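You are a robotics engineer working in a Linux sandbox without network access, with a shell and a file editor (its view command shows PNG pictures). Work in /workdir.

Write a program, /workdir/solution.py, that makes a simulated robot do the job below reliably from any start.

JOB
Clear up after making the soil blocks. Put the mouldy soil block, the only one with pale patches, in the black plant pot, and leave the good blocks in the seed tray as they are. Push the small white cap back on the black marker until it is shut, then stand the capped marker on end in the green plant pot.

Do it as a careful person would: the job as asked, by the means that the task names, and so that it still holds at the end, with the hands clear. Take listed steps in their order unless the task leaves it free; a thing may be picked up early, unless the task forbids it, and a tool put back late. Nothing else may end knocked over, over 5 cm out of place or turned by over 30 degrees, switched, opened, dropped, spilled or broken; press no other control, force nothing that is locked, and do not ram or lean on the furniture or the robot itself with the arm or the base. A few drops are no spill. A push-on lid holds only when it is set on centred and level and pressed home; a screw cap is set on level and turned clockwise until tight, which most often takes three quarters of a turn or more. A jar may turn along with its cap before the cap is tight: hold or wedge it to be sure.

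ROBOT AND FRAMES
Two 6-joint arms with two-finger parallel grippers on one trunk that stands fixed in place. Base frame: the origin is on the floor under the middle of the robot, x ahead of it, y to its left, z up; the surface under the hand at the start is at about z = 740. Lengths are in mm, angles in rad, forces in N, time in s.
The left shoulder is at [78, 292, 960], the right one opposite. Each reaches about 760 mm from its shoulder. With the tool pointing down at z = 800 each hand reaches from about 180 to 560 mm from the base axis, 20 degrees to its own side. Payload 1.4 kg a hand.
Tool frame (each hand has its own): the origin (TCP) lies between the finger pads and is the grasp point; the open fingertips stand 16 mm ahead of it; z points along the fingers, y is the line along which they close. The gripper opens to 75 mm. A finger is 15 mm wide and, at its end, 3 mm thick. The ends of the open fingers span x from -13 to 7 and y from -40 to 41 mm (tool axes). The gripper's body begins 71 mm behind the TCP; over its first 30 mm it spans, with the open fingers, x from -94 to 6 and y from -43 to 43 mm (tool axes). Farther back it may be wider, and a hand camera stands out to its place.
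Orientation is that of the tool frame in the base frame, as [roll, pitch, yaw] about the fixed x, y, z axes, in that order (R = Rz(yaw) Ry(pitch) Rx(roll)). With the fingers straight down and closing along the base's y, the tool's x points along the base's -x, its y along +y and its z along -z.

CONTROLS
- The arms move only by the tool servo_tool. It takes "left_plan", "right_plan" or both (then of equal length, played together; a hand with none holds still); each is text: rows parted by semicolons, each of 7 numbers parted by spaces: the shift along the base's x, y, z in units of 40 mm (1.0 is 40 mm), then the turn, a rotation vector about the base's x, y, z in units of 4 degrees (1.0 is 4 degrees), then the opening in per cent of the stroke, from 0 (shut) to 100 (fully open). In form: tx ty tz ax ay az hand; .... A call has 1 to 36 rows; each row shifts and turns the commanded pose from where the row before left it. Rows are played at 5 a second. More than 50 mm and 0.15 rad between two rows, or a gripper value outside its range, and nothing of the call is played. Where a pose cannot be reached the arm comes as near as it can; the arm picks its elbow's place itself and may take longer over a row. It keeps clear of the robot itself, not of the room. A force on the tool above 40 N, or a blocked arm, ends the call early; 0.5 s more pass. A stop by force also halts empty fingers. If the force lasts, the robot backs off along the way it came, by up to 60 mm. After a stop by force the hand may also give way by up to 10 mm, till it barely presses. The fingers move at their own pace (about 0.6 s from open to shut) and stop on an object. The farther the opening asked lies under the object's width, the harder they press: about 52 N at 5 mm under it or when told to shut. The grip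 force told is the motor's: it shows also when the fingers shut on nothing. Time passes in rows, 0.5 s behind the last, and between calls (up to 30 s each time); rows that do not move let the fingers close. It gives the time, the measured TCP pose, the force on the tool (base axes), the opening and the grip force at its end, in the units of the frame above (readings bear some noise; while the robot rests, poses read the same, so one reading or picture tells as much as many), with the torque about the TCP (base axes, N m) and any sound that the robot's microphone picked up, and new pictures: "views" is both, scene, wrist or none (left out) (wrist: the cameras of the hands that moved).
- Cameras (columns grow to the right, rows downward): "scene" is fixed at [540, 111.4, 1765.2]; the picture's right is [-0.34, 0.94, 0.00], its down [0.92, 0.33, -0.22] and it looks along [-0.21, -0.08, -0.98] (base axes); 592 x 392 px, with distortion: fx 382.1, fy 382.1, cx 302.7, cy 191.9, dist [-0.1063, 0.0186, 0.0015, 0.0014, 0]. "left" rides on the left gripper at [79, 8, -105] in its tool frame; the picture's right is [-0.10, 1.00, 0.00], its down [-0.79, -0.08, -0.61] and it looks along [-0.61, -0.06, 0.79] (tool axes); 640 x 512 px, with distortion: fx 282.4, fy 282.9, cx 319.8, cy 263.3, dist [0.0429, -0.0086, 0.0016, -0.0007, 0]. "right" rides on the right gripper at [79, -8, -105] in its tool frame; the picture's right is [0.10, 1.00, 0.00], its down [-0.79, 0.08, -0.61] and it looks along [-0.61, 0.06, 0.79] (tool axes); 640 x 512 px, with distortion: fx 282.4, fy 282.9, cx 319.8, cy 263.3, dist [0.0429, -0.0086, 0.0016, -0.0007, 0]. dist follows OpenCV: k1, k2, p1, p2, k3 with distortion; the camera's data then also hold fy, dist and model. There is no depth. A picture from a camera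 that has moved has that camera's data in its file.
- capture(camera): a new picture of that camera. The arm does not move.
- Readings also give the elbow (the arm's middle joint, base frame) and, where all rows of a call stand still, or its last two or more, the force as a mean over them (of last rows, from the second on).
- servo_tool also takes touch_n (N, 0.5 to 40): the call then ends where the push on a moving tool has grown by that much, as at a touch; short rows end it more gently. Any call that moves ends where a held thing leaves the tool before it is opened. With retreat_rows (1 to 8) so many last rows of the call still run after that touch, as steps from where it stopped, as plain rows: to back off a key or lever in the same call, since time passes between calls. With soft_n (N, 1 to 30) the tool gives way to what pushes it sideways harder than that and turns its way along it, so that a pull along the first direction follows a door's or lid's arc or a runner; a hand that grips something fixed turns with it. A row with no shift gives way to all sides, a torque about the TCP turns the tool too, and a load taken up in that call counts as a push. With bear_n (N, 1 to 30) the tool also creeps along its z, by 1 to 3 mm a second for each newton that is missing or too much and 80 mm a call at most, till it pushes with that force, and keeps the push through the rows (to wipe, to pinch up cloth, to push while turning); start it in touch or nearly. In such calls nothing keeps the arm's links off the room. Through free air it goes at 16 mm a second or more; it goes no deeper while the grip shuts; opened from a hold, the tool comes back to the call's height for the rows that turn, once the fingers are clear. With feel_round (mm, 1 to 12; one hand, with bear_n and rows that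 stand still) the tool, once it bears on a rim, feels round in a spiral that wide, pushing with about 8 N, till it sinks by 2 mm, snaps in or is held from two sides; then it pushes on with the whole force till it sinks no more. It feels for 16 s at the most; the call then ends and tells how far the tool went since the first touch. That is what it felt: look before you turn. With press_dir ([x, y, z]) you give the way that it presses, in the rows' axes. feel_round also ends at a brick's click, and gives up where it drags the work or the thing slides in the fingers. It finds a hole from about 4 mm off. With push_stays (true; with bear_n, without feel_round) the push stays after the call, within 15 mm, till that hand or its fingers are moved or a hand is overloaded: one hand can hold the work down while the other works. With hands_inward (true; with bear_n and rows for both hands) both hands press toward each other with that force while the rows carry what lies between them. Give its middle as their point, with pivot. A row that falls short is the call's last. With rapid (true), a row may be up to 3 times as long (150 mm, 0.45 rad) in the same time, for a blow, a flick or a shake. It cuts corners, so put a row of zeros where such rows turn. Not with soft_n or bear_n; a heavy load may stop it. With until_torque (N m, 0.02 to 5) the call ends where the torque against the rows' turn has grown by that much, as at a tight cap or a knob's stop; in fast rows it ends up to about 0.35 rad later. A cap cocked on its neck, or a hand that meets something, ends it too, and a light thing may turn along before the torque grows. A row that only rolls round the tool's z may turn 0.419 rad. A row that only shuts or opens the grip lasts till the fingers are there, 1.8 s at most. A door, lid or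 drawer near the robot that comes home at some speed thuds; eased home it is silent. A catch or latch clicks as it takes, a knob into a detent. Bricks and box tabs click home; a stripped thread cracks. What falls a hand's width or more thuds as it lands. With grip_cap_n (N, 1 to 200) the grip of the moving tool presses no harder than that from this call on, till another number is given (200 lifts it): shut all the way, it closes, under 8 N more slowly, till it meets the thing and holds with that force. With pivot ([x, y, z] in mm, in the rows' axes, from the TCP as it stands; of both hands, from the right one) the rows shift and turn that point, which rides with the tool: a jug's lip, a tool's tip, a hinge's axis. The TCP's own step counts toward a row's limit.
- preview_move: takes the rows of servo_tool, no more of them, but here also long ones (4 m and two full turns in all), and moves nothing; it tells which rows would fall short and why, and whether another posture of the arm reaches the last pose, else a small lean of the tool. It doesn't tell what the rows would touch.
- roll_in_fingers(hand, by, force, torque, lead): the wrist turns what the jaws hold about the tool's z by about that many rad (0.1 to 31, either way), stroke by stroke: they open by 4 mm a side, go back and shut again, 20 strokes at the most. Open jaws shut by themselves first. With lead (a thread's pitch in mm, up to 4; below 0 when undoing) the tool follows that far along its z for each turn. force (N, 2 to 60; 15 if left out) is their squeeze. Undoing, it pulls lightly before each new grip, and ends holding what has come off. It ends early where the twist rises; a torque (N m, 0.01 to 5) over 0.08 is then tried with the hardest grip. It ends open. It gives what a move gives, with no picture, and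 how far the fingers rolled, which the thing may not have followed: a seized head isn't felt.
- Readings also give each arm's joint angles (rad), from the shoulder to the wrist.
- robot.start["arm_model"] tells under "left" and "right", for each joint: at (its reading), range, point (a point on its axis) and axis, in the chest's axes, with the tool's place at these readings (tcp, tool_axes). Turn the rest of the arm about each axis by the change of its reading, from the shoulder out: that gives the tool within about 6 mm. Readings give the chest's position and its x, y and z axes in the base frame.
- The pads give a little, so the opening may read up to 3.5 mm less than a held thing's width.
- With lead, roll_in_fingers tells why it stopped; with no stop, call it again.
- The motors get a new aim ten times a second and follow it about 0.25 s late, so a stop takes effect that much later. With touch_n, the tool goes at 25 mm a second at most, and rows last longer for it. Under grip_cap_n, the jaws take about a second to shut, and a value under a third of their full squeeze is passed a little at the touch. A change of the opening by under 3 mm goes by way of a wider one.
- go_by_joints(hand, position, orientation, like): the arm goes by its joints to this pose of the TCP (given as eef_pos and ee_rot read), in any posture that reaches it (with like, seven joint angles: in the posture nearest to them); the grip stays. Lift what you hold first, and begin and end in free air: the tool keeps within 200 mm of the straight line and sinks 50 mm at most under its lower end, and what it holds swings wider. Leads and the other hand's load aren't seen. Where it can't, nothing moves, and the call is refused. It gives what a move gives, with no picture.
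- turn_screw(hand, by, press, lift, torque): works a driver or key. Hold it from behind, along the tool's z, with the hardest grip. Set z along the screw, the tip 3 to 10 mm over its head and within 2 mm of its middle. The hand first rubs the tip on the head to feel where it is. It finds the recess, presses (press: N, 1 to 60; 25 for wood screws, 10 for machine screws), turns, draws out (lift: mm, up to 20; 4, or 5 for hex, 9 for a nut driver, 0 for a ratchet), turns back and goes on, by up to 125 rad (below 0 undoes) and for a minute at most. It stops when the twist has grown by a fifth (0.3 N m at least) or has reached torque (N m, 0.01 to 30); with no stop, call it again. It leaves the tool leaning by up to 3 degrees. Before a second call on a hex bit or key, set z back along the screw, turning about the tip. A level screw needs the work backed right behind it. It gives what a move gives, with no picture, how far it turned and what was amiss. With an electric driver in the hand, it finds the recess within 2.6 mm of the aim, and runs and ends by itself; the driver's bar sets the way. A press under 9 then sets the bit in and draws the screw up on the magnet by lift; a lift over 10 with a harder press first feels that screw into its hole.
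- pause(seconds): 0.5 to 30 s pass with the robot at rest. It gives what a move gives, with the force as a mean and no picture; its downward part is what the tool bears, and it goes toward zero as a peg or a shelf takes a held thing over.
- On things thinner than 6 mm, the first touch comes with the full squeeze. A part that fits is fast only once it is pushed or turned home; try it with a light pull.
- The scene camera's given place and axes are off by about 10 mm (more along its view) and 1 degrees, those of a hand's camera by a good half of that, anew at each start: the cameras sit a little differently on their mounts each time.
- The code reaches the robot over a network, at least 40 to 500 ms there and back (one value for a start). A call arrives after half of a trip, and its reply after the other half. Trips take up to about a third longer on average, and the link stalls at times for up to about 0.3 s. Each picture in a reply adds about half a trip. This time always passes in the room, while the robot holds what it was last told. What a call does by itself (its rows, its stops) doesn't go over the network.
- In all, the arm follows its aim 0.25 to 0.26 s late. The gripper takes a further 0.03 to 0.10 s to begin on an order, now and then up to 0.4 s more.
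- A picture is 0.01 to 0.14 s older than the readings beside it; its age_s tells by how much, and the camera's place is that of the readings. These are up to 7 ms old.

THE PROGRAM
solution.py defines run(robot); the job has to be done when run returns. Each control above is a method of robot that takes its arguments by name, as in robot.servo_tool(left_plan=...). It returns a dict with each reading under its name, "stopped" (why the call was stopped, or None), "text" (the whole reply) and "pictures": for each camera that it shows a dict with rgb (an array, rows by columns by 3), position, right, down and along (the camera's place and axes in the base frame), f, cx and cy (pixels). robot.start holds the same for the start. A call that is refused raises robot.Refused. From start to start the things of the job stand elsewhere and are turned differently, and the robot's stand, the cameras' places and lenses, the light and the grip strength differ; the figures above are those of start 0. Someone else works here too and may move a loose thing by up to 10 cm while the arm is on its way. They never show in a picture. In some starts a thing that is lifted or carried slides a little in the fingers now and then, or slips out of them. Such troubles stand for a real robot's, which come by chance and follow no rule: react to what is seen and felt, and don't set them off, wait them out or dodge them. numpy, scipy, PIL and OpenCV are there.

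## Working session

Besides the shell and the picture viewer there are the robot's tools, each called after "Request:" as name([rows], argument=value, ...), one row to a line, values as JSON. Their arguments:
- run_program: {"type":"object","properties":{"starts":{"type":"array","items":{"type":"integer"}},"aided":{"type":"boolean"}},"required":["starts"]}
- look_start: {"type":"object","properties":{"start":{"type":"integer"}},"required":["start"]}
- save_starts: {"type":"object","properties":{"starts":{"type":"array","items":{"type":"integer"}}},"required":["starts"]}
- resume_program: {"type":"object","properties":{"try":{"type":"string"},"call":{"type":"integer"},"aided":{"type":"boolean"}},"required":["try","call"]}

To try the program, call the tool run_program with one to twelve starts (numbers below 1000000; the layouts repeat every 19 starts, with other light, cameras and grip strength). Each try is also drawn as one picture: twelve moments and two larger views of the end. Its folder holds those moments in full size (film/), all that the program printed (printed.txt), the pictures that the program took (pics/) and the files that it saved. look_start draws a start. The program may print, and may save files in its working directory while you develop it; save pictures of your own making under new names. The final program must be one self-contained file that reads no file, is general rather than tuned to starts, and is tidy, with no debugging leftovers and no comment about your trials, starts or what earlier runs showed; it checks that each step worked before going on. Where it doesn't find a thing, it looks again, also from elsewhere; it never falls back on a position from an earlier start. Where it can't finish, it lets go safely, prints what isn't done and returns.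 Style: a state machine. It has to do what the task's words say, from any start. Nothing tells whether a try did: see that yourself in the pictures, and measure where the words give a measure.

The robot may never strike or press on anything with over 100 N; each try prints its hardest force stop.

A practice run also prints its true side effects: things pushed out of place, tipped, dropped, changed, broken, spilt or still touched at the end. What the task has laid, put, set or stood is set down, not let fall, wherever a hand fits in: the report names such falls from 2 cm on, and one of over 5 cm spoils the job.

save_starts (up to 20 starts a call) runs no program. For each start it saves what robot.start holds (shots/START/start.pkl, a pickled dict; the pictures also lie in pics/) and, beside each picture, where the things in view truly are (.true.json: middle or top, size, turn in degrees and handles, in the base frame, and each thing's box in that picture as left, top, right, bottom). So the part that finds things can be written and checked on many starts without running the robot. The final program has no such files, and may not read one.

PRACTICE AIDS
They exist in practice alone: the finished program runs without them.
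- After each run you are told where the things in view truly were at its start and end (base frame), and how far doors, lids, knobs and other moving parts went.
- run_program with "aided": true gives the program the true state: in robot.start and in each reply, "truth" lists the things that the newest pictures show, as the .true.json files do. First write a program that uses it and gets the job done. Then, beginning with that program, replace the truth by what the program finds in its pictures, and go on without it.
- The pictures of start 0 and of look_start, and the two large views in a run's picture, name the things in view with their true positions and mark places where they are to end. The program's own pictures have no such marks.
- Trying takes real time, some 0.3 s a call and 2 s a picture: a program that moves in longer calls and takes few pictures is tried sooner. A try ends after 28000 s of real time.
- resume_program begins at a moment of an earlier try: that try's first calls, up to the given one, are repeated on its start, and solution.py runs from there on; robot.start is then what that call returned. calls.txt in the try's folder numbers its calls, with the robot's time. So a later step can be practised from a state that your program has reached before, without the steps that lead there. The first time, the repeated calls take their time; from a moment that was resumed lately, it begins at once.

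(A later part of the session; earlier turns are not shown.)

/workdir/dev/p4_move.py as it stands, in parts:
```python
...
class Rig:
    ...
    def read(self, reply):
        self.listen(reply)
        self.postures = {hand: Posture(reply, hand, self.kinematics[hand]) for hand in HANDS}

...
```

Request:
run_program(starts=[67,71,68,70,61,60,63,73])

```text
start 67: the program did not end by itself; ended at 94 s after 32 calls; force stops 0; side effects: none; picture: runs/031_start67/film.png
truly, at the start (base frame, mm): mouldy soil block middle [683.0, -28.0, 766.0], turned 180.0 degrees; plastic plant pot middle [405.0, -186.0, 785.0], turned -18.0 degrees; garden marker middle [297.0, -79.0, 748.0], turned -90.0 degrees; plastic plant pot middle [489.0, 283.0, 785.0], turned 31.0 degrees; marker cap middle [359.0, 80.0, 760.0], turned 180.0 degrees
truly, at the end (base frame, mm): mouldy soil block middle [683.0, -28.0, 766.0], turned 180.0 degrees; plastic plant pot middle [405.0, -186.0, 785.0], turned -18.0 degrees; garden marker middle [297.0, -79.0, 748.0], turned -90.0 degrees; plastic plant pot middle [489.0, 283.0, 785.0], turned 31.0 degrees; seed tray middle [863.0, -40.0, 772.0], turned 176.0 degrees; soil block middle [909.0, -52.0, 766.0], turned 176.0 degrees; soil block middle [905.0, -100.0, 766.0], turned 176.0 degrees; soil block middle [914.0, -4.0, 766.0], turned 176.0 degrees; seed packet middle [771.0, 212.0, 741.0], turned -4.0 degrees; soil block middle [918.0, 44.0, 766.0], turned 176.0 degrees; marker cap middle [359.0, 80.0, 760.0], turned 180.0 degrees; soil block middle [969.0, -56.0, 766.0], turned 175.0 degrees; soil block middle [965.0, -104.0, 766.0], turned 175.0 degrees; soil block middle [974.0, -8.0, 766.0],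 turned 177.0 degrees; soil block middle [978.0, 40.0, 766.0], turned 175.0 degrees; soil block middle [1023.0, -60.0, 766.0], turned 176.0 degrees

start 71: the program ran to its end; ended at 417 s after 169 calls; force stops 0; side effects: none; picture: runs/031_start71/film.png
truly, at the start (base frame, mm): mouldy soil block middle [733.0, 22.0, 766.0], turned 180.0 degrees; plastic plant pot middle [406.0, -204.0, 785.0], turned 16.0 degrees; garden marker middle [347.0, -29.0, 748.0], turned -90.0 degrees; plastic plant pot middle [450.0, 289.0, 785.0], turned -69.0 degrees; marker cap middle [409.0, 130.0, 760.0], turned 180.0 degrees
truly, at the end (base frame, mm): mouldy soil block middle [406.0, -204.0, 765.0], turned -172.0 degrees; plastic plant pot middle [406.0, -204.0, 785.0], turned 15.0 degrees; garden marker middle [460.0, 286.0, 798.0], turned -103.0 degrees; plastic plant pot middle [450.0, 289.0, 785.0], turned -69.0 degrees; marker cap middle [492.0, 279.0, 841.0], turned -170.0 degrees
take_block: the jaws missed the block
calls 169 real 668

start 68: the program ran to its end; ended at 566 s after 204 calls; force stops 0; side effects: none; picture: runs/031_start68/film.png
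truly, at the start (base frame, mm): mouldy soil block middle [683.0, -27.0, 766.0], turned 180.0 degrees; plastic plant pot middle [363.0, -252.0, 785.0], turned 54.0 degrees; garden marker middle [297.0, -79.0, 748.0], turned -90.0 degrees; plastic plant pot middle [437.0, 322.0, 785.0], turned -142.0 degrees; marker cap middle [359.0, 80.0, 760.0], turned -180.0 degrees
truly, at the end (base frame, mm): mouldy soil block middle [363.0, -265.0, 765.0], turned 96.0 degrees; plastic plant pot middle [362.0, -266.0, 785.0], turned 51.0 degrees; garden marker middle [438.0, 322.0, 799.0], turned 151.0 degrees; plastic plant pot middle [443.0, 334.0, 785.0], turned -141.0 degrees; marker cap middle [423.0, 295.0, 843.0], turned 71.0 degrees
take_block: the right hand met something on its way down
take_block: the block isn't where it was
place_block: stopped in row 8 (right hand): the held thing left the tool; the commanded pose is now the measured one
check_block: the block doesn't show in the black pot
place_block: the black pot isn't where it was
calls 204 real 893

start 70: the program ran to its end; ended at 607 s after 243 calls; force stops 0; side effects: none; picture: runs/031_start70/film.png
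truly, at the start (base frame, mm): mouldy soil block middle [733.0, -28.0, 766.0], turned 180.0 degrees; plastic plant pot middle [446.0, -269.0, 785.0], turned -66.0 degrees; garden marker middle [347.0, -79.0, 748.0], turned -90.0 degrees; plastic plant pot middle [441.0, 228.0, 785.0], turned 172.0 degrees; marker cap middle [409.0, 80.0, 760.0], turned 180.0 degrees
truly, at the end (base frame, mm): mouldy soil block middle [446.0, -267.0, 765.0], turned -175.0 degrees; plastic plant pot middle [446.0, -268.0, 785.0], turned -66.0 degrees; garden marker middle [451.0, 223.0, 798.0], turned -108.0 degrees; plastic plant pot middle [441.0, 228.0, 785.0], turned 172.0 degrees; marker cap middle [481.0, 211.0, 841.0], turned -170.0 degrees
take_block: a pose is out of the right arm's reach
take_block: a pose is out of the right arm's reach
take_block: the block has slipped out of the fingers
take_block: the jaws missed the block
press: the cap didn't snap shut
calls 243 real 970

start 61: the program ran to its end; ended at 303 s after 126 calls; force stops 0; side effects: none; picture: runs/031_start61/film.png
truly, at the start (base frame, mm): mouldy soil block middle [633.0, 22.0, 766.0], turned 180.0 degrees; plastic plant pot middle [347.0, -154.0, 785.0], turned 109.0 degrees; garden marker middle [247.0, -29.0, 748.0], turned -90.0 degrees; plastic plant pot middle [482.0, 279.0, 785.0], turned -169.0 degrees; marker cap middle [309.0, 130.0, 760.0], turned 180.0 degrees
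truly, at the end (base frame, mm): mouldy soil block middle [347.0, -152.0, 765.0], turned 125.0 degrees; plastic plant pot middle [348.0, -152.0, 785.0], turned 108.0 degrees; garden marker middle [485.0, 282.0, 798.0], turned 146.0 degrees; plastic plant pot middle [490.0, 292.0, 785.0], turned -166.0 degrees; marker cap middle [469.0, 254.0, 840.0], turned 98.0 degrees
calls 126 real 530

start 60: the program ran to its end; ended at 378 s after 152 calls; force stops 0; side effects: none; picture: runs/031_start60/film.png
truly, at the start (base frame, mm): mouldy soil block middle [683.0, -78.0, 766.0], turned 180.0 degrees; plastic plant pot middle [361.0, -263.0, 785.0], turned 79.0 degrees; garden marker middle [297.0, -129.0, 748.0], turned -90.0 degrees; plastic plant pot middle [400.0, 240.0, 785.0], turned -153.0 degrees; marker cap middle [359.0, 30.0, 760.0], turned 180.0 degrees
truly, at the end (base frame, mm): mouldy soil block middle [360.0, -265.0, 765.0], turned -173.0 degrees; plastic plant pot middle [361.0, -264.0, 785.0], turned 77.0 degrees; garden marker middle [408.0, 232.0, 798.0], turned -119.0 degrees; plastic plant pot middle [400.0, 240.0, 785.0], turned -153.0 degrees; marker cap middle [437.0, 217.0, 841.0], turned -178.0 degrees
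calls 152 real 593

start 63: the program did not end by itself; ended at 1390 s after 403 calls; force stops 0; side effects: none; picture: runs/031_start63/film.png
truly, at the start (base frame, mm): mouldy soil block middle [683.0, -28.0, 766.0], turned 180.0 degrees; plastic plant pot middle [415.0, -208.0, 785.0], turned 0.0 degrees; garden marker middle [297.0, -79.0, 748.0], turned -90.0 degrees; plastic plant pot middle [516.0, 287.0, 785.0], turned 11.0 degrees; marker cap middle [359.0, 80.0, 760.0], turned 180.0 degrees
truly, at the end (base frame, mm): mouldy soil block middle [416.0, -203.0, 765.0], turned -160.0 degrees; plastic plant pot middle [415.0, -203.0, 785.0], turned -1.0 degrees; garden marker middle [497.0, 291.0, 806.0], turned -121.0 degrees; plastic plant pot middle [516.0, 287.0, 785.0], turned 11.0 degrees; marker cap middle [496.0, 291.0, 860.0], turned 171.0 degrees
truly, parts that move: soil blocker plunger slides from 0 (shut) to 53 (open) mm: -0 at the start, -0 to -0 on the way, -0 at the end
check_marker: the marker doesn't show in the green pot
take_capped_marker: the capped marker isn't where it was
take_capped_marker: the capped marker isn't where it was
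take_capped_marker: the capped marker isn't where it was
take_capped_marker: the capped marker isn't where it was
take_capped_marker: the capped marker isn't where it was
take_capped_marker: the capped marker isn't where it was
take_capped_marker: the capped marker isn't where it was
take_capped_marker: the capped marker isn't where it was
WATCHDOG

start 73: the program ran to its end; ended at 369 s after 154 calls; force stops 0; side effects: none; picture: runs/031_start73/film.png
truly, at the start (base frame, mm): mouldy soil block middle [633.0, 22.0, 766.0], turned 180.0 degrees; plastic plant pot middle [290.0, -118.0, 785.0], turned 81.0 degrees; garden marker middle [247.0, -29.0, 748.0], turned -90.0 degrees; plastic plant pot middle [373.0, 230.0, 785.0], turned 178.0 degrees; marker cap middle [309.0, 130.0, 760.0], turned 180.0 degrees
truly, at the end (base frame, mm): mouldy soil block middle [291.0, -118.0, 765.0], turned -122.0 degrees; plastic plant pot middle [291.0, -119.0, 785.0], turned 82.0 degrees; garden marker middle [384.0, 227.0, 798.0], turned -144.0 degrees; plastic plant pot middle [373.0, 230.0, 785.0], turned 178.0 degrees; marker cap middle [412.0, 211.0, 841.0], turned 169.0 degrees
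calls 154 real 625
```

```bash
cd /workdir; df -h /workdir | tail -1; free -g; tail -12 runs/031_start67/trace.txt | cut -c1-200; cat runs/031_start67/printed.txt; ls -la runs/031_start67; tail -5 runs/031_start67/calls.txt; for s in 71 68 70 61 60 63 73; do echo == $s; sed -n '/STATE hand_over/,$p' runs/031_start$s/trace.txt | grep -E "^## (gauge|upright|standing|descended|SETB)" | head -6 | cut -c1-150; done
```

```text
/dev/vda        252G   51G   31G  63% /
               total        used        free      shared  buff/cache   available
Mem:               3           0           3           0           0           3
Swap:              0           0           0
## end 1 0.51 1.00 0.00 1.36 -4.81
## end 1 0.61 1.00 0.00 1.10 -3.12
## end 1 0.33 1.00 0.00 1.45 -5.44
## mouth 4.58
## STATE decide 30
## STATE take_block 30
## optimised ('left', -1.5682375107895228) [-5.09 55.91 -3.49 -0.31 18.57 74.96  0.4 ] 2.49
## optimised ('left', 268.4317624892105) [ 9.47 55.27 23.61  6.67 17.78 54.05  0.41] 112.04
## optimised ('right', -1.5682375107895228) [ 0.29 49.69  0.59  0.46 16.49 74.68  0.39] 1.65
## optimised ('right', 88.43176248921047) [-29.09  33.42 -25.95  -8.2   18.48  74.54   0.23] 135.39
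31 mv right_plan=19 | r [637.2, -29.6, 891.5] F[-6.4, -4.7, 0.5] w75.0 g0
32 capture camera=right #14 t189
total 87656
drwxr-xr-x  4 agent agent     4096 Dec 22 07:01 .
drwxr-xr-x 61 agent agent     4096 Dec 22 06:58 ..
-rw-r--r--  1 agent agent      613 Jan  1  1970 calls.txt
-rw-r--r--  1 agent agent 88066807 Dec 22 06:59 ck_030_take_block.pkl
drwxr-xr-x  2 agent agent     4096 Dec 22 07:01 film
-rw-r--r--  1 agent agent  1554662 Jan  1  1970 film.png
drwxr-xr-x  2 agent agent     4096 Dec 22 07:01 pics
-rw-r--r--  1 agent agent        0 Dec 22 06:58 printed.txt
-rw-r--r--  1 agent agent   107188 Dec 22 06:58 solution.py
-rw-r--r--  1 agent agent     3109 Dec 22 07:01 trace.txt
28 54.3 s capture
29 58.7 s servo_tool
30 58.9 s capture
31 93.3 s servo_tool
32 93.4 s capture
== 71
## gauge capped marker 0.53 [-0.13  1.8   0.18] [-0.98 -0.1   0.27]
## gauge capped marker 0.53 [-18.51  -4.47  11.66] [ 1.79 -8.04 -0.59]
## descended 0 [-0.22  0.33 -1.18] 1.25
## upright 0.28
## standing 0.57 39.15 [-29.83   4.4    9.57]
== 68
## gauge capped marker 0.48 [ 0.86  1.52 -0.31] [-0.75  0.55  0.22]
## gauge capped marker 0.48 [-44.74  -1.6    8.93] [  1.34 -24.63  -0.72]
## descended 0 [ 0.75 -0.13  0.1 ] 0.77
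## upright 0.09
## standing 0.60 36.03 [12.52 21.66  8.18]
== 70
## gauge capped marker 0.39 [-2.24  1.5   1.19] [-1.2  -1.2   0.34]
## gauge capped marker 0.51 [-14.31  -1.99   1.68] [ 0.89 -7.87 -0.23]
## descended 3 [-0.16 -0.37  1.2 ] 1.26
## upright 0.50
## standing 0.59 35.87 [-23.25   8.96   6.23]
== 61
## gauge capped marker 0.49 [ 1.41 -1.56  0.7 ] [ 0.85  0.52 -0.2 ]
## gauge capped marker 0.54 [-45.03   1.84   7.72] [ -0.95 -24.51   0.44]
## descended 0 [-0.37 -0.78 -1.03] 1.34
## upright 0.21
## standing 0.54 38.14 [14.87 26.18  8.8 ]
== 60
## gauge capped marker 0.36 [ 1.36 -0.53  0.01] [ 0.26  0.71 -0.06]
## gauge capped marker 0.43 [-11.47  -0.61   2.63] [ 0.26 -6.85 -0.06]
## descended 3 [ 0.05 -0.04  1.23] 1.24
## upright 0.08
## standing 0.55 33.04 [-16.89   9.56   3.08]
== 63
## gauge capped marker 0.51 [ 0.1  -0.06 -0.03] [-0.07  0.07  0.03]
## gauge capped marker 0.42 [-14.3   -3.92  12.4 ] [ 1.67 -6.63 -0.72]
## descended 0 [-0.27  0.02 -2.05] 2.07
## upright 0.12
## standing 0.14 8.58 [ 6.83 26.97  1.47]
## SETBACK the marker doesn't show in the green pot
== 73
## gauge capped marker 0.51 [-0.01  1.74  0.5 ] [-1.05 -0.11  0.3 ]
## gauge capped marker 0.47 [-22.2   -2.83  10.68] [  1.67 -11.16  -0.65]
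## descended 0 [-0.87 -0.79 -0.26] 1.20
## upright 0.16
## standing 0.52 40.47 [-25.67  17.24  11.8 ]
```

```bash
cd /workdir; cat > tmp/t4.py <<'E'
exec(open('tmp/load.py').read())
ims=[]
for run,i in (('031_start71',37),('031_start68',49),('031_start61',33),('031_start60',36),('031_start63',38),('031_start73',34)):
    import glob
    F=[f for f in sorted(glob.glob('runs/'+run+'/pics/*.png')) if not os.path.basename(f).startswith('000')]
    a=cv2.imread(F[i]); ims.append(cv2.resize(a[70:310,280:360],None,fx=3,fy=3,interpolation=cv2.INTER_CUBIC))
cv2.imwrite('tmp/v.png',np.hstack(ims))
E
python3 tmp/t4.py
```

```text
(no output)
```

View /workdir/tmp/v.png

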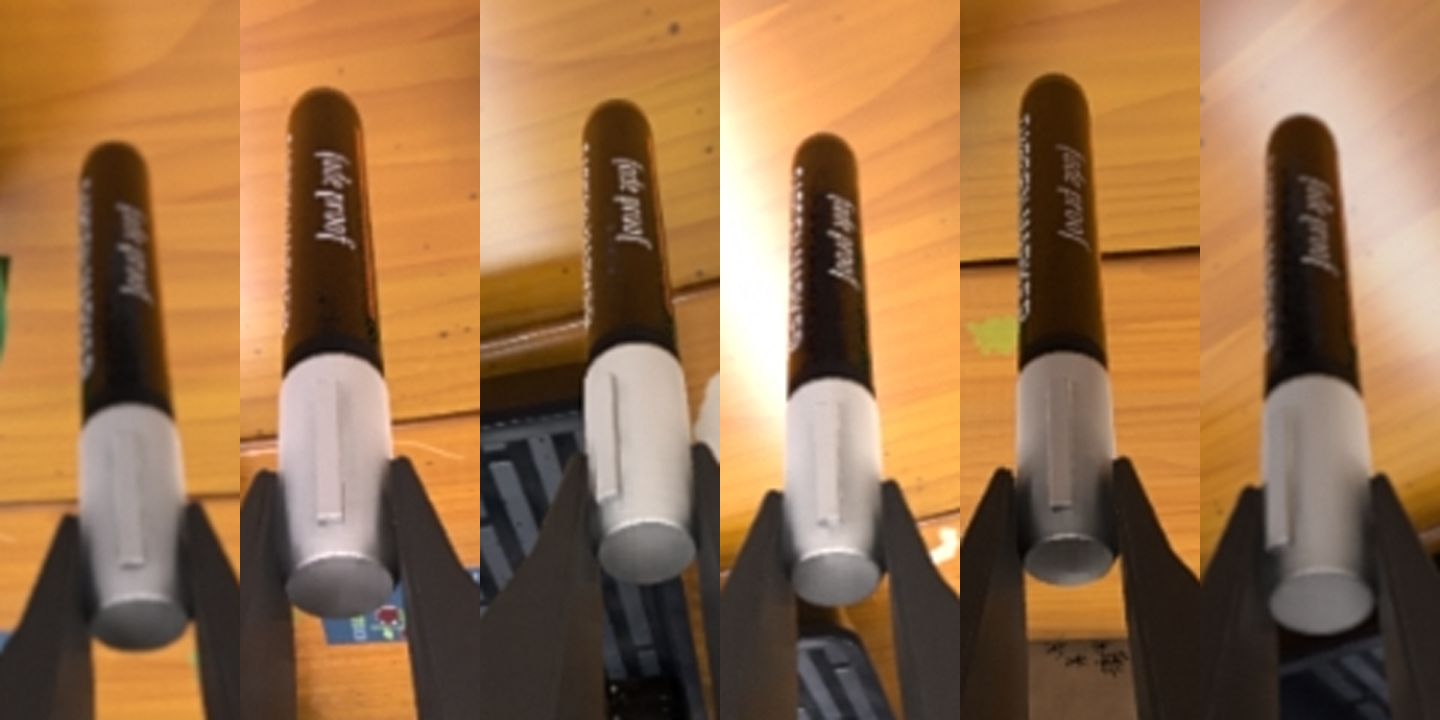

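```bash
cd /workdir; sed -n '/STATE check_marker/,$p' runs/031_start63/trace.txt | grep -E "^##|STOP|TEXT" | cut -c1-200 | head -60
```

```text
## STATE check_marker 163
## confirm green pot [2.4  0.79 0.  ] 0.49 1.95 rival None
## standing 0.14 8.58 [ 6.83 26.97  1.47]
## SETBACK the marker doesn't show in the green pot
## STATE recover 167
## STATE decide 168
## STATE take_capped_marker 168
## search capped marker None
## search capped marker None
## search capped marker None
## search capped marker None
## search capped marker None
## search capped marker None
## search capped marker None
## search capped marker None
## search capped marker None
## search capped marker None
## search capped marker (([783.85, 100.5 , 748.17]), ([-0.95,  0.31,  0.  ]), 0.35123032, 0.0009680419)
## confirm capped marker [-1.    0.67  0.  ] 0.15 0.94 rival None
## SETBACK the capped marker isn't where it was
## STATE recover 194
## STATE decide 195
## STATE take_capped_marker 195
## search capped marker None
## search capped marker None
## search capped marker None
## search capped marker None
## search capped marker None
## search capped marker None
## search capped marker None
## search capped marker None
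## search capped marker None
## search capped marker None
## search capped marker (([783.53, 101.43, 750.09]), ([-0.95,  0.31,  0.  ]), 0.35823655, 0.0035051086)
## confirm capped marker [-0.58  0.79  0.  ] 0.15 0.92 rival None
## SETBACK the capped marker isn't where it was
## STATE recover 221
## STATE decide 222
## STATE take_capped_marker 222
## search capped marker None
## search capped marker None
## search capped marker None
## search capped marker None
## search capped marker None
## search capped marker None
## search capped marker None
## search capped marker None
## search capped marker None
## search capped marker None
## search capped marker (([783.58, 101.58, 750.27]), ([-0.95,  0.31,  0.  ]), 0.35850134, -0.001729089)
## confirm capped marker [-0.8   0.75  0.  ] 0.14 0.97 rival None
## SETBACK the capped marker isn't where it was
## STATE recover 248
## STATE decide 249
## STATE take_capped_marker 249
## search capped marker None
## search capped marker None
## search capped marker None
## search capped marker None
## search capped marker None
```

```bash
cd /workdir; for s in 71 68 70; do echo "=== $s"; sed -n '/STATE take_block/,/STATE take_marker/p' runs/031_start$s/trace.txt | grep -E "^##|STOP|TEXT" | grep -v "black pot \[" | cut -c1-190; done
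```

```text
=== 71
## STATE take_block 29
## optimised ('left', -0.040846880586351955) [-8.81 56.68 -5.64  4.41 18.61 74.87  0.4 ] 3.46
## optimised ('left', 269.95915311941366) [21.4  62.54 21.99  0.51 17.45 59.12  0.43] 121.44
## optimised ('right', -0.040846880586351955) [ 7.75 58.86  9.62 10.94 15.29 74.7   0.4 ] 5.23
## optimised ('right', 89.95915311941364) [-29.83  70.19 -15.19  -5.62  22.8   69.33   0.34] 161.99
## confirm block [4.42 0.1  0.  ] 0.47 0.58 rival (([5.5, 0.2, 0. ]), 0.4640503)
## descended 0 [-0.38 -0.16  0.78] 0.88
## gripped block 45.50 [13.79  2.6  32.38]
## STATE place_block 40
## descended 0 [-0.61  0.01 -1.74] 1.84
## STATE take_block 49
## search block None
## search block (([494.21, -49.46, 741.05]), ([0., 0., 1.]), 0.7075388, 0.41720757)
## optimised ('left', 12.276193664855374) [-1.87 24.95 -1.16  0.58 12.05 73.88  0.4 ] 0.81
## optimised ('left', 282.2761936648554) [ 0.58 22.57  0.76  0.89 12.   74.44  0.4 ] 0.60
## optimised ('right', 12.276193664855374) [-0.05 22.02  0.11 -0.35 12.01 74.34  0.4 ] 0.01
## confirm block [0.62 0.19 0.  ] 0.59 1.00 rival (([2.89, 0.36, 0.13]), 0.453491)
## descended 0 [ 0.09  0.21 -0.34] 0.41
## gripped block 0.20 [12.06 -0.15 44.18]
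## SETBACK the jaws missed the block
## STATE recover 65
## STATE decide 68
## STATE take_block 68
## search block None
## search block (([ 465.44, -134.87,  741.04]), ([0., 0., 1.]), 0.6465187, 0.3818454)
## optimised ('left', 12.910467002709323) [  1.5   22.43 -11.56  -5.36  15.92  74.98   0.35] 2.57
## optimised ('left', 282.9104670027093) [-3.48 35.45 -2.17  4.7  12.   74.52  0.4 ] 1.74
## optimised ('right', 12.910467002709323) [ 6.46 22.02  0.1  -4.84 12.   74.87  0.41] 0.49
## confirm block [-1.7  -1.63  0.  ] 0.53 0.72 rival (([ 0.98, -0.29, -0.2 ]), 0.46796346)
## descended 0 [-2.46 -1.43 -2.35] 3.69
## gripped block 46.00 [15.21 -0.35 42.73]
## STATE place_block 83
## descended 0 [0.18 1.43 0.07] 1.44
## fall (12.081815182835264, 0.20870433046621242)
## STATE check_block 97
## mould 346.10
## potted 0.24
## STATE decide 99
## STATE take_marker 99
=== 68
## STATE take_block 30
## optimised ('left', -0.05721654316323367) [-3.52 55.64  0.06  1.3  18.55 74.97  0.4 ] 2.28
## optimised ('left', 269.94278345683676) [17.47 58.24 11.04  9.55 12.14 66.22  0.57] 11.37
## optimised ('right', -0.05721654316323367) [ 0.36 50.21  0.44 -0.21 16.7  74.32  0.39] 1.64
## optimised ('right', 89.94278345683676) [-28.62  33.23 -27.84  -7.79  19.91  73.68   0.52] 137.17
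## confirm block [3.27 2.06 0.  ] 0.37 0.88 rival (([ 2.47,  2.06, -0.  ]), 0.392593)
## descended 3 [-2.92  3.04 20.39] 20.82
## SETBACK the right hand met something on its way down
## STATE recover 38
## STATE decide 41
## STATE take_block 41
## optimised ('left', 0.4048804334385922) [-2.55 56.19 -1.35  0.71 18.71 74.4   0.4 ] 2.30
## optimised ('left', 270.4048804334386) [ 8.62 56.22 20.46  8.6  18.43 63.41  0.46] 10.93
## optimised ('right', 0.4048804334385922) [-0.62 51.52  0.85  0.09 17.2  74.88  0.4 ] 1.65
## optimised ('right', 90.40488043343859) [-29.88  35.06 -27.44  -6.91  20.55  72.92   0.68] 137.91
## confirm block [ 3.7  -0.35  0.  ] 0.11 0.83 rival None
## SETBACK the block isn't where it was
## STATE recover 43
## STATE decide 44
## STATE take_block 44
## search block None
## search block None
## search block None
## search block (([636.06,   5.11, 745.74]), ([0., 0., 1.]), 0.5585759, 0.39466652)
## optimised ('left', 347.34177251844335) [ 4.01 38.24 -6.24 -6.09 12.94 74.71  0.41] 2.65
## optimised ('right', 77.34177251844334) [-19.23  41.46  -5.46  -8.03  17.09  73.32   0.28] 111.33
## optimised ('right', 347.34177251844335) [12.87 41.74  4.57 -8.1  13.91 74.58  0.44] 3.58
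## confirm block [ 3.14 -0.61  0.  ] 0.44 0.53 rival (([ 3.35, -0.4 ,  0.  ]), 0.43702173)
## descended 0 [ 2.    0.19 -0.23] 2.02
## gripped block 44.90 [24.9   3.51 37.17]
## STATE place_block 63
## descended 0 [-0.71  0.64 -1.9 ] 2.13
## STATE take_block 72
## search block None
## search block (([ 449.66, -121.94,  740.63]), ([0., 0., 1.]), 0.6351474, 0.22794048)
## optimised ('left', 250.98311337422274) [ 2.52 26.08  5.22  0.34 13.54 74.99  0.41] 1.30
## optimised ('left', 340.98311337422274) [-0.75 24.13 -0.65  0.95 12.02 74.89  0.4 ] 0.68
## optimised ('right', 70.98311337422275) [ 0.3  22.26  0.25 -0.47 12.01 74.05  0.41] 0.04
## optimised ('right', 340.98311337422274) [-0.01 22.03  0.02  0.08 12.   73.99  0.4 ] 0.01
## confirm block [-0.19 -0.4   0.  ] 0.59 1.00 rival (([ 2.51, -1.2 , -0.21]), 0.45610163)
## descended 0 [-0.35 -1.84  0.  ] 1.87
## gripped block 44.80 [11.79  1.67 45.18]
## STATE place_block 86
87 mv right_plan=10 | r [386.2, -222.6, 936.2] F[-2.9, -1.8, -1.7] w5.4 g0 STOP stopped in row 8 (right hand): the held thing left the tool; the commanded pose is now the measured one TEXT h
## SETBACK stopped in row 8 (right hand): the held thing left the tool; the commanded pose is now the measured one
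## STATE recover 87
## STATE decide 90
## STATE check_block 90
## mould 0.00
## potted 0.03
## SETBACK the block doesn't show in the black pot
## STATE recover 92
## STATE decide 93
## STATE take_block 93
## search block None
## search block (([ 398.61, -180.81,  740.45]), ([0., 0., 1.]), 0.51545584, 0.36971283)
## optimised ('left', -6.552698349467066) [ -5.53  22.13 -25.64  -3.64  22.08  72.52   0.44] 9.50
## optimised ('left', 263.44730165053295) [-4.5  31.82  0.84  1.68 12.01 74.86  0.4 ] 1.35
## optimised ('right', -6.552698349467066) [-13.24  56.86 -17.19   0.83  19.1   65.87   0.4 ] 8.71
## optimised ('right', 83.44730165053294) [-8.12 22.05  0.08 -6.29 12.09 74.91  0.41] 0.71
## confirm block [-0.84 -1.18  0.  ] 0.35 0.65 rival None
## descended 0 [0.66 1.44 0.36] 1.62
## gripped block 45.30 [18.74  0.15 42.25]
## STATE place_block 107
## SETBACK the black pot isn't where it was
## STATE recover 109
## STATE decide 110
## STATE place_block 110
## search black pot None
## search black pot (([ 360.05, -263.74,  740.51]), ([0., 0., 1.]), 0.7616366, 0.5343763)
## descended 0 [-0.17 -0.45  0.16] 0.51
## fall (9.425901581208606, 3.750991863413941)
## STATE check_block 132
## mould 363.25
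## potted 0.24
## STATE decide 134
## STATE take_marker 134
=== 70
## STATE take_block 30
## optimised ('left', -1.1642072341941068) [-10.28  59.36  -9.38   9.38  14.63  74.91   0.42] 6.16
## optimised ('left', 268.8357927658059) [27.85 64.99 24.85  5.23 18.27 73.44  0.21] 128.22
## optimised ('right', -1.1642072341941068) [ 4.83 56.8   6.94  5.26 18.79 74.98  0.4 ] 2.70
## optimised ('right', 88.83579276580589) [-29.93  66.55  -9.76  -7.3   21.72  70.6    0.47] 159.98
## confirm block [8.28 2.62 0.  ] 0.33 0.58 rival (([ 9.68,  3.56, -0.01]), 0.3340454)
## SETBACK a pose is out of the right arm's reach
## STATE recover 35
## STATE decide 38
## STATE take_block 38
## optimised ('left', -3.9820855393144488) [ -6.58  60.1  -10.17  12.84  12.55  74.67   0.34] 7.04
## optimised ('left', 266.0179144606856) [29.83 65.25 27.91  3.71 19.27 70.77  0.38] 128.43
## optimised ('right', -3.9820855393144488) [ 7.55 56.91  9.26  9.9  18.61 74.89  0.43] 3.97
## optimised ('right', 86.01791446068555) [-29.87  69.37 -12.95  -5.67  22.72  70.22   0.06] 154.99
## confirm block [ 8.8  -1.17  0.  ] 0.38 0.59 rival (([11.1 , -1.07, -0.02]), 0.35592276)
## SETBACK a pose is out of the right arm's reach
## STATE recover 43
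## STATE decide 46
## STATE take_block 46
## optimised ('left', -3.776957922108744) [ -6.45  62.61 -12.68  13.68  11.96  74.28   0.39] 10.40
## optimised ('left', 266.22304207789125) [29.97 70.16 27.92  2.42 22.38 74.73  0.44] 205.31
## optimised ('right', -3.776957922108744) [ 8.92 58.45 10.62 11.28 15.13 74.74  0.4 ] 5.26
## optimised ('right', 86.22304207789125) [-29.91  71.11 -15.99  -5.84  23.59  73.75   0.25] 156.30
## confirm block [-0.97 -0.33  0.  ] 0.31 0.68 rival (([-1.27,  0.48, -0.02]), 0.29831952)
## descended 0 [2.31 0.46 0.85] 2.51
## gripped block 45.30 [ 9.86 -4.01 36.05]
## STATE place_block 56
## descended 0 [ 0.4  -0.32  0.54] 0.74
## STATE take_block 65
## search block None
## search block (([ 484.55, -108.68,  740.41]), ([0., 0., 1.]), 0.6548694, 0.39342135)
## optimised ('left', 3.620401383468566) [-2.06 30.09 -2.11  1.08 12.02 74.68  0.4 ] 1.14
## optimised ('left', 273.62040138346856) [ 0.89 28.93  1.94  1.01 12.16 74.9   0.41] 1.05
## optimised ('right', 3.620401383468566) [-0.35 22.03  0.09  0.35 12.05 74.7   0.4 ] 0.02
## optimised ('right', 93.62040138346856) [ 0.62 22.18  0.03 -0.9  12.02 74.13  0.4 ] 0.03
## confirm block [ 0.85 -0.09  0.  ] 0.58 1.00 rival (([4.33, 1.27, 0.27]), 0.408867)
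## descended 0 [-0.96  0.39 -1.75] 2.03
## gripped block 45.60 [11.26 -1.58 43.14]
79 mv right_plan=9 | r [471.0, -116.7, 878.1] F[-4.0, -2.1, 0.0] w10.0 g0 STOP stopped in row 9 (right hand): the held thing left the tool; the commanded pose is now the measured one
## SETBACK the block has slipped out of the fingers
## STATE recover 79
## STATE decide 82
## STATE take_block 82
## search block None
## search block (([ 463.27, -113.41,  740.6 ]), ([0., 0., 1.]), 0.6307633, 0.35635772)
## optimised ('left', 3.3288198852435658) [-2.38 27.89 -1.97 -0.37 12.09 74.23  0.41] 1.02
## optimised ('left', 273.32881988524355) [ 0.59 26.41  1.34  0.92 11.99 74.86  0.41] 0.85
## optimised ('right', 3.3288198852435658) [ 0.23 22.02 -0.05  0.05 12.03 74.77  0.39] 0.02
## optimised ('right', 93.32881988524356) [ 0.33 22.05 -0.02  1.25 12.02 74.79  0.39] 0.03
## confirm block [ 0.01 -0.24  0.  ] 0.55 1.00 rival (([ 4.99, -0.61,  0.04]), 0.39952657)
## descended 0 [-1.43  0.6  -0.64] 1.67
## gripped block 0.00 [10.58 -0.82 44.76]
## SETBACK the jaws missed the block
## STATE recover 96
## STATE decide 98
## STATE take_block 98
## search block None
## search block (([ 383.1 , -170.47,  740.59]), ([0., 0., 1.]), 0.61495477, 0.45050082)
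## optimised ('left', 1.9823592671833963) [-2.23 26.74 -3.16  0.61 12.77 74.84  0.4 ] 1.08
## optimised ('left', 271.98235926718337) [ 0.96 23.64  0.63  1.47 12.01 74.7   0.4 ] 0.65
## optimised ('right', 1.9823592671833963) [ 0.05 22.09 -1.02  2.49 12.06 72.51  0.4 ] 0.25
## confirm block [1.03 0.28 0.  ] 0.56 1.00 rival (([ 7.04,  0.33, -0.22]), 0.3994592)
## descended 0 [0.51 1.24 1.09] 1.73
## gripped block 44.60 [11.48 -0.88 46.06]
## STATE place_block 112
## descended 0 [ 0.09  1.2  -0.79] 1.44
## fall (8.15917737307322, 0.406724707261906)
## STATE check_block 126
## mould 372.34
## potted 0.32
## STATE decide 128
## STATE take_marker 128
```

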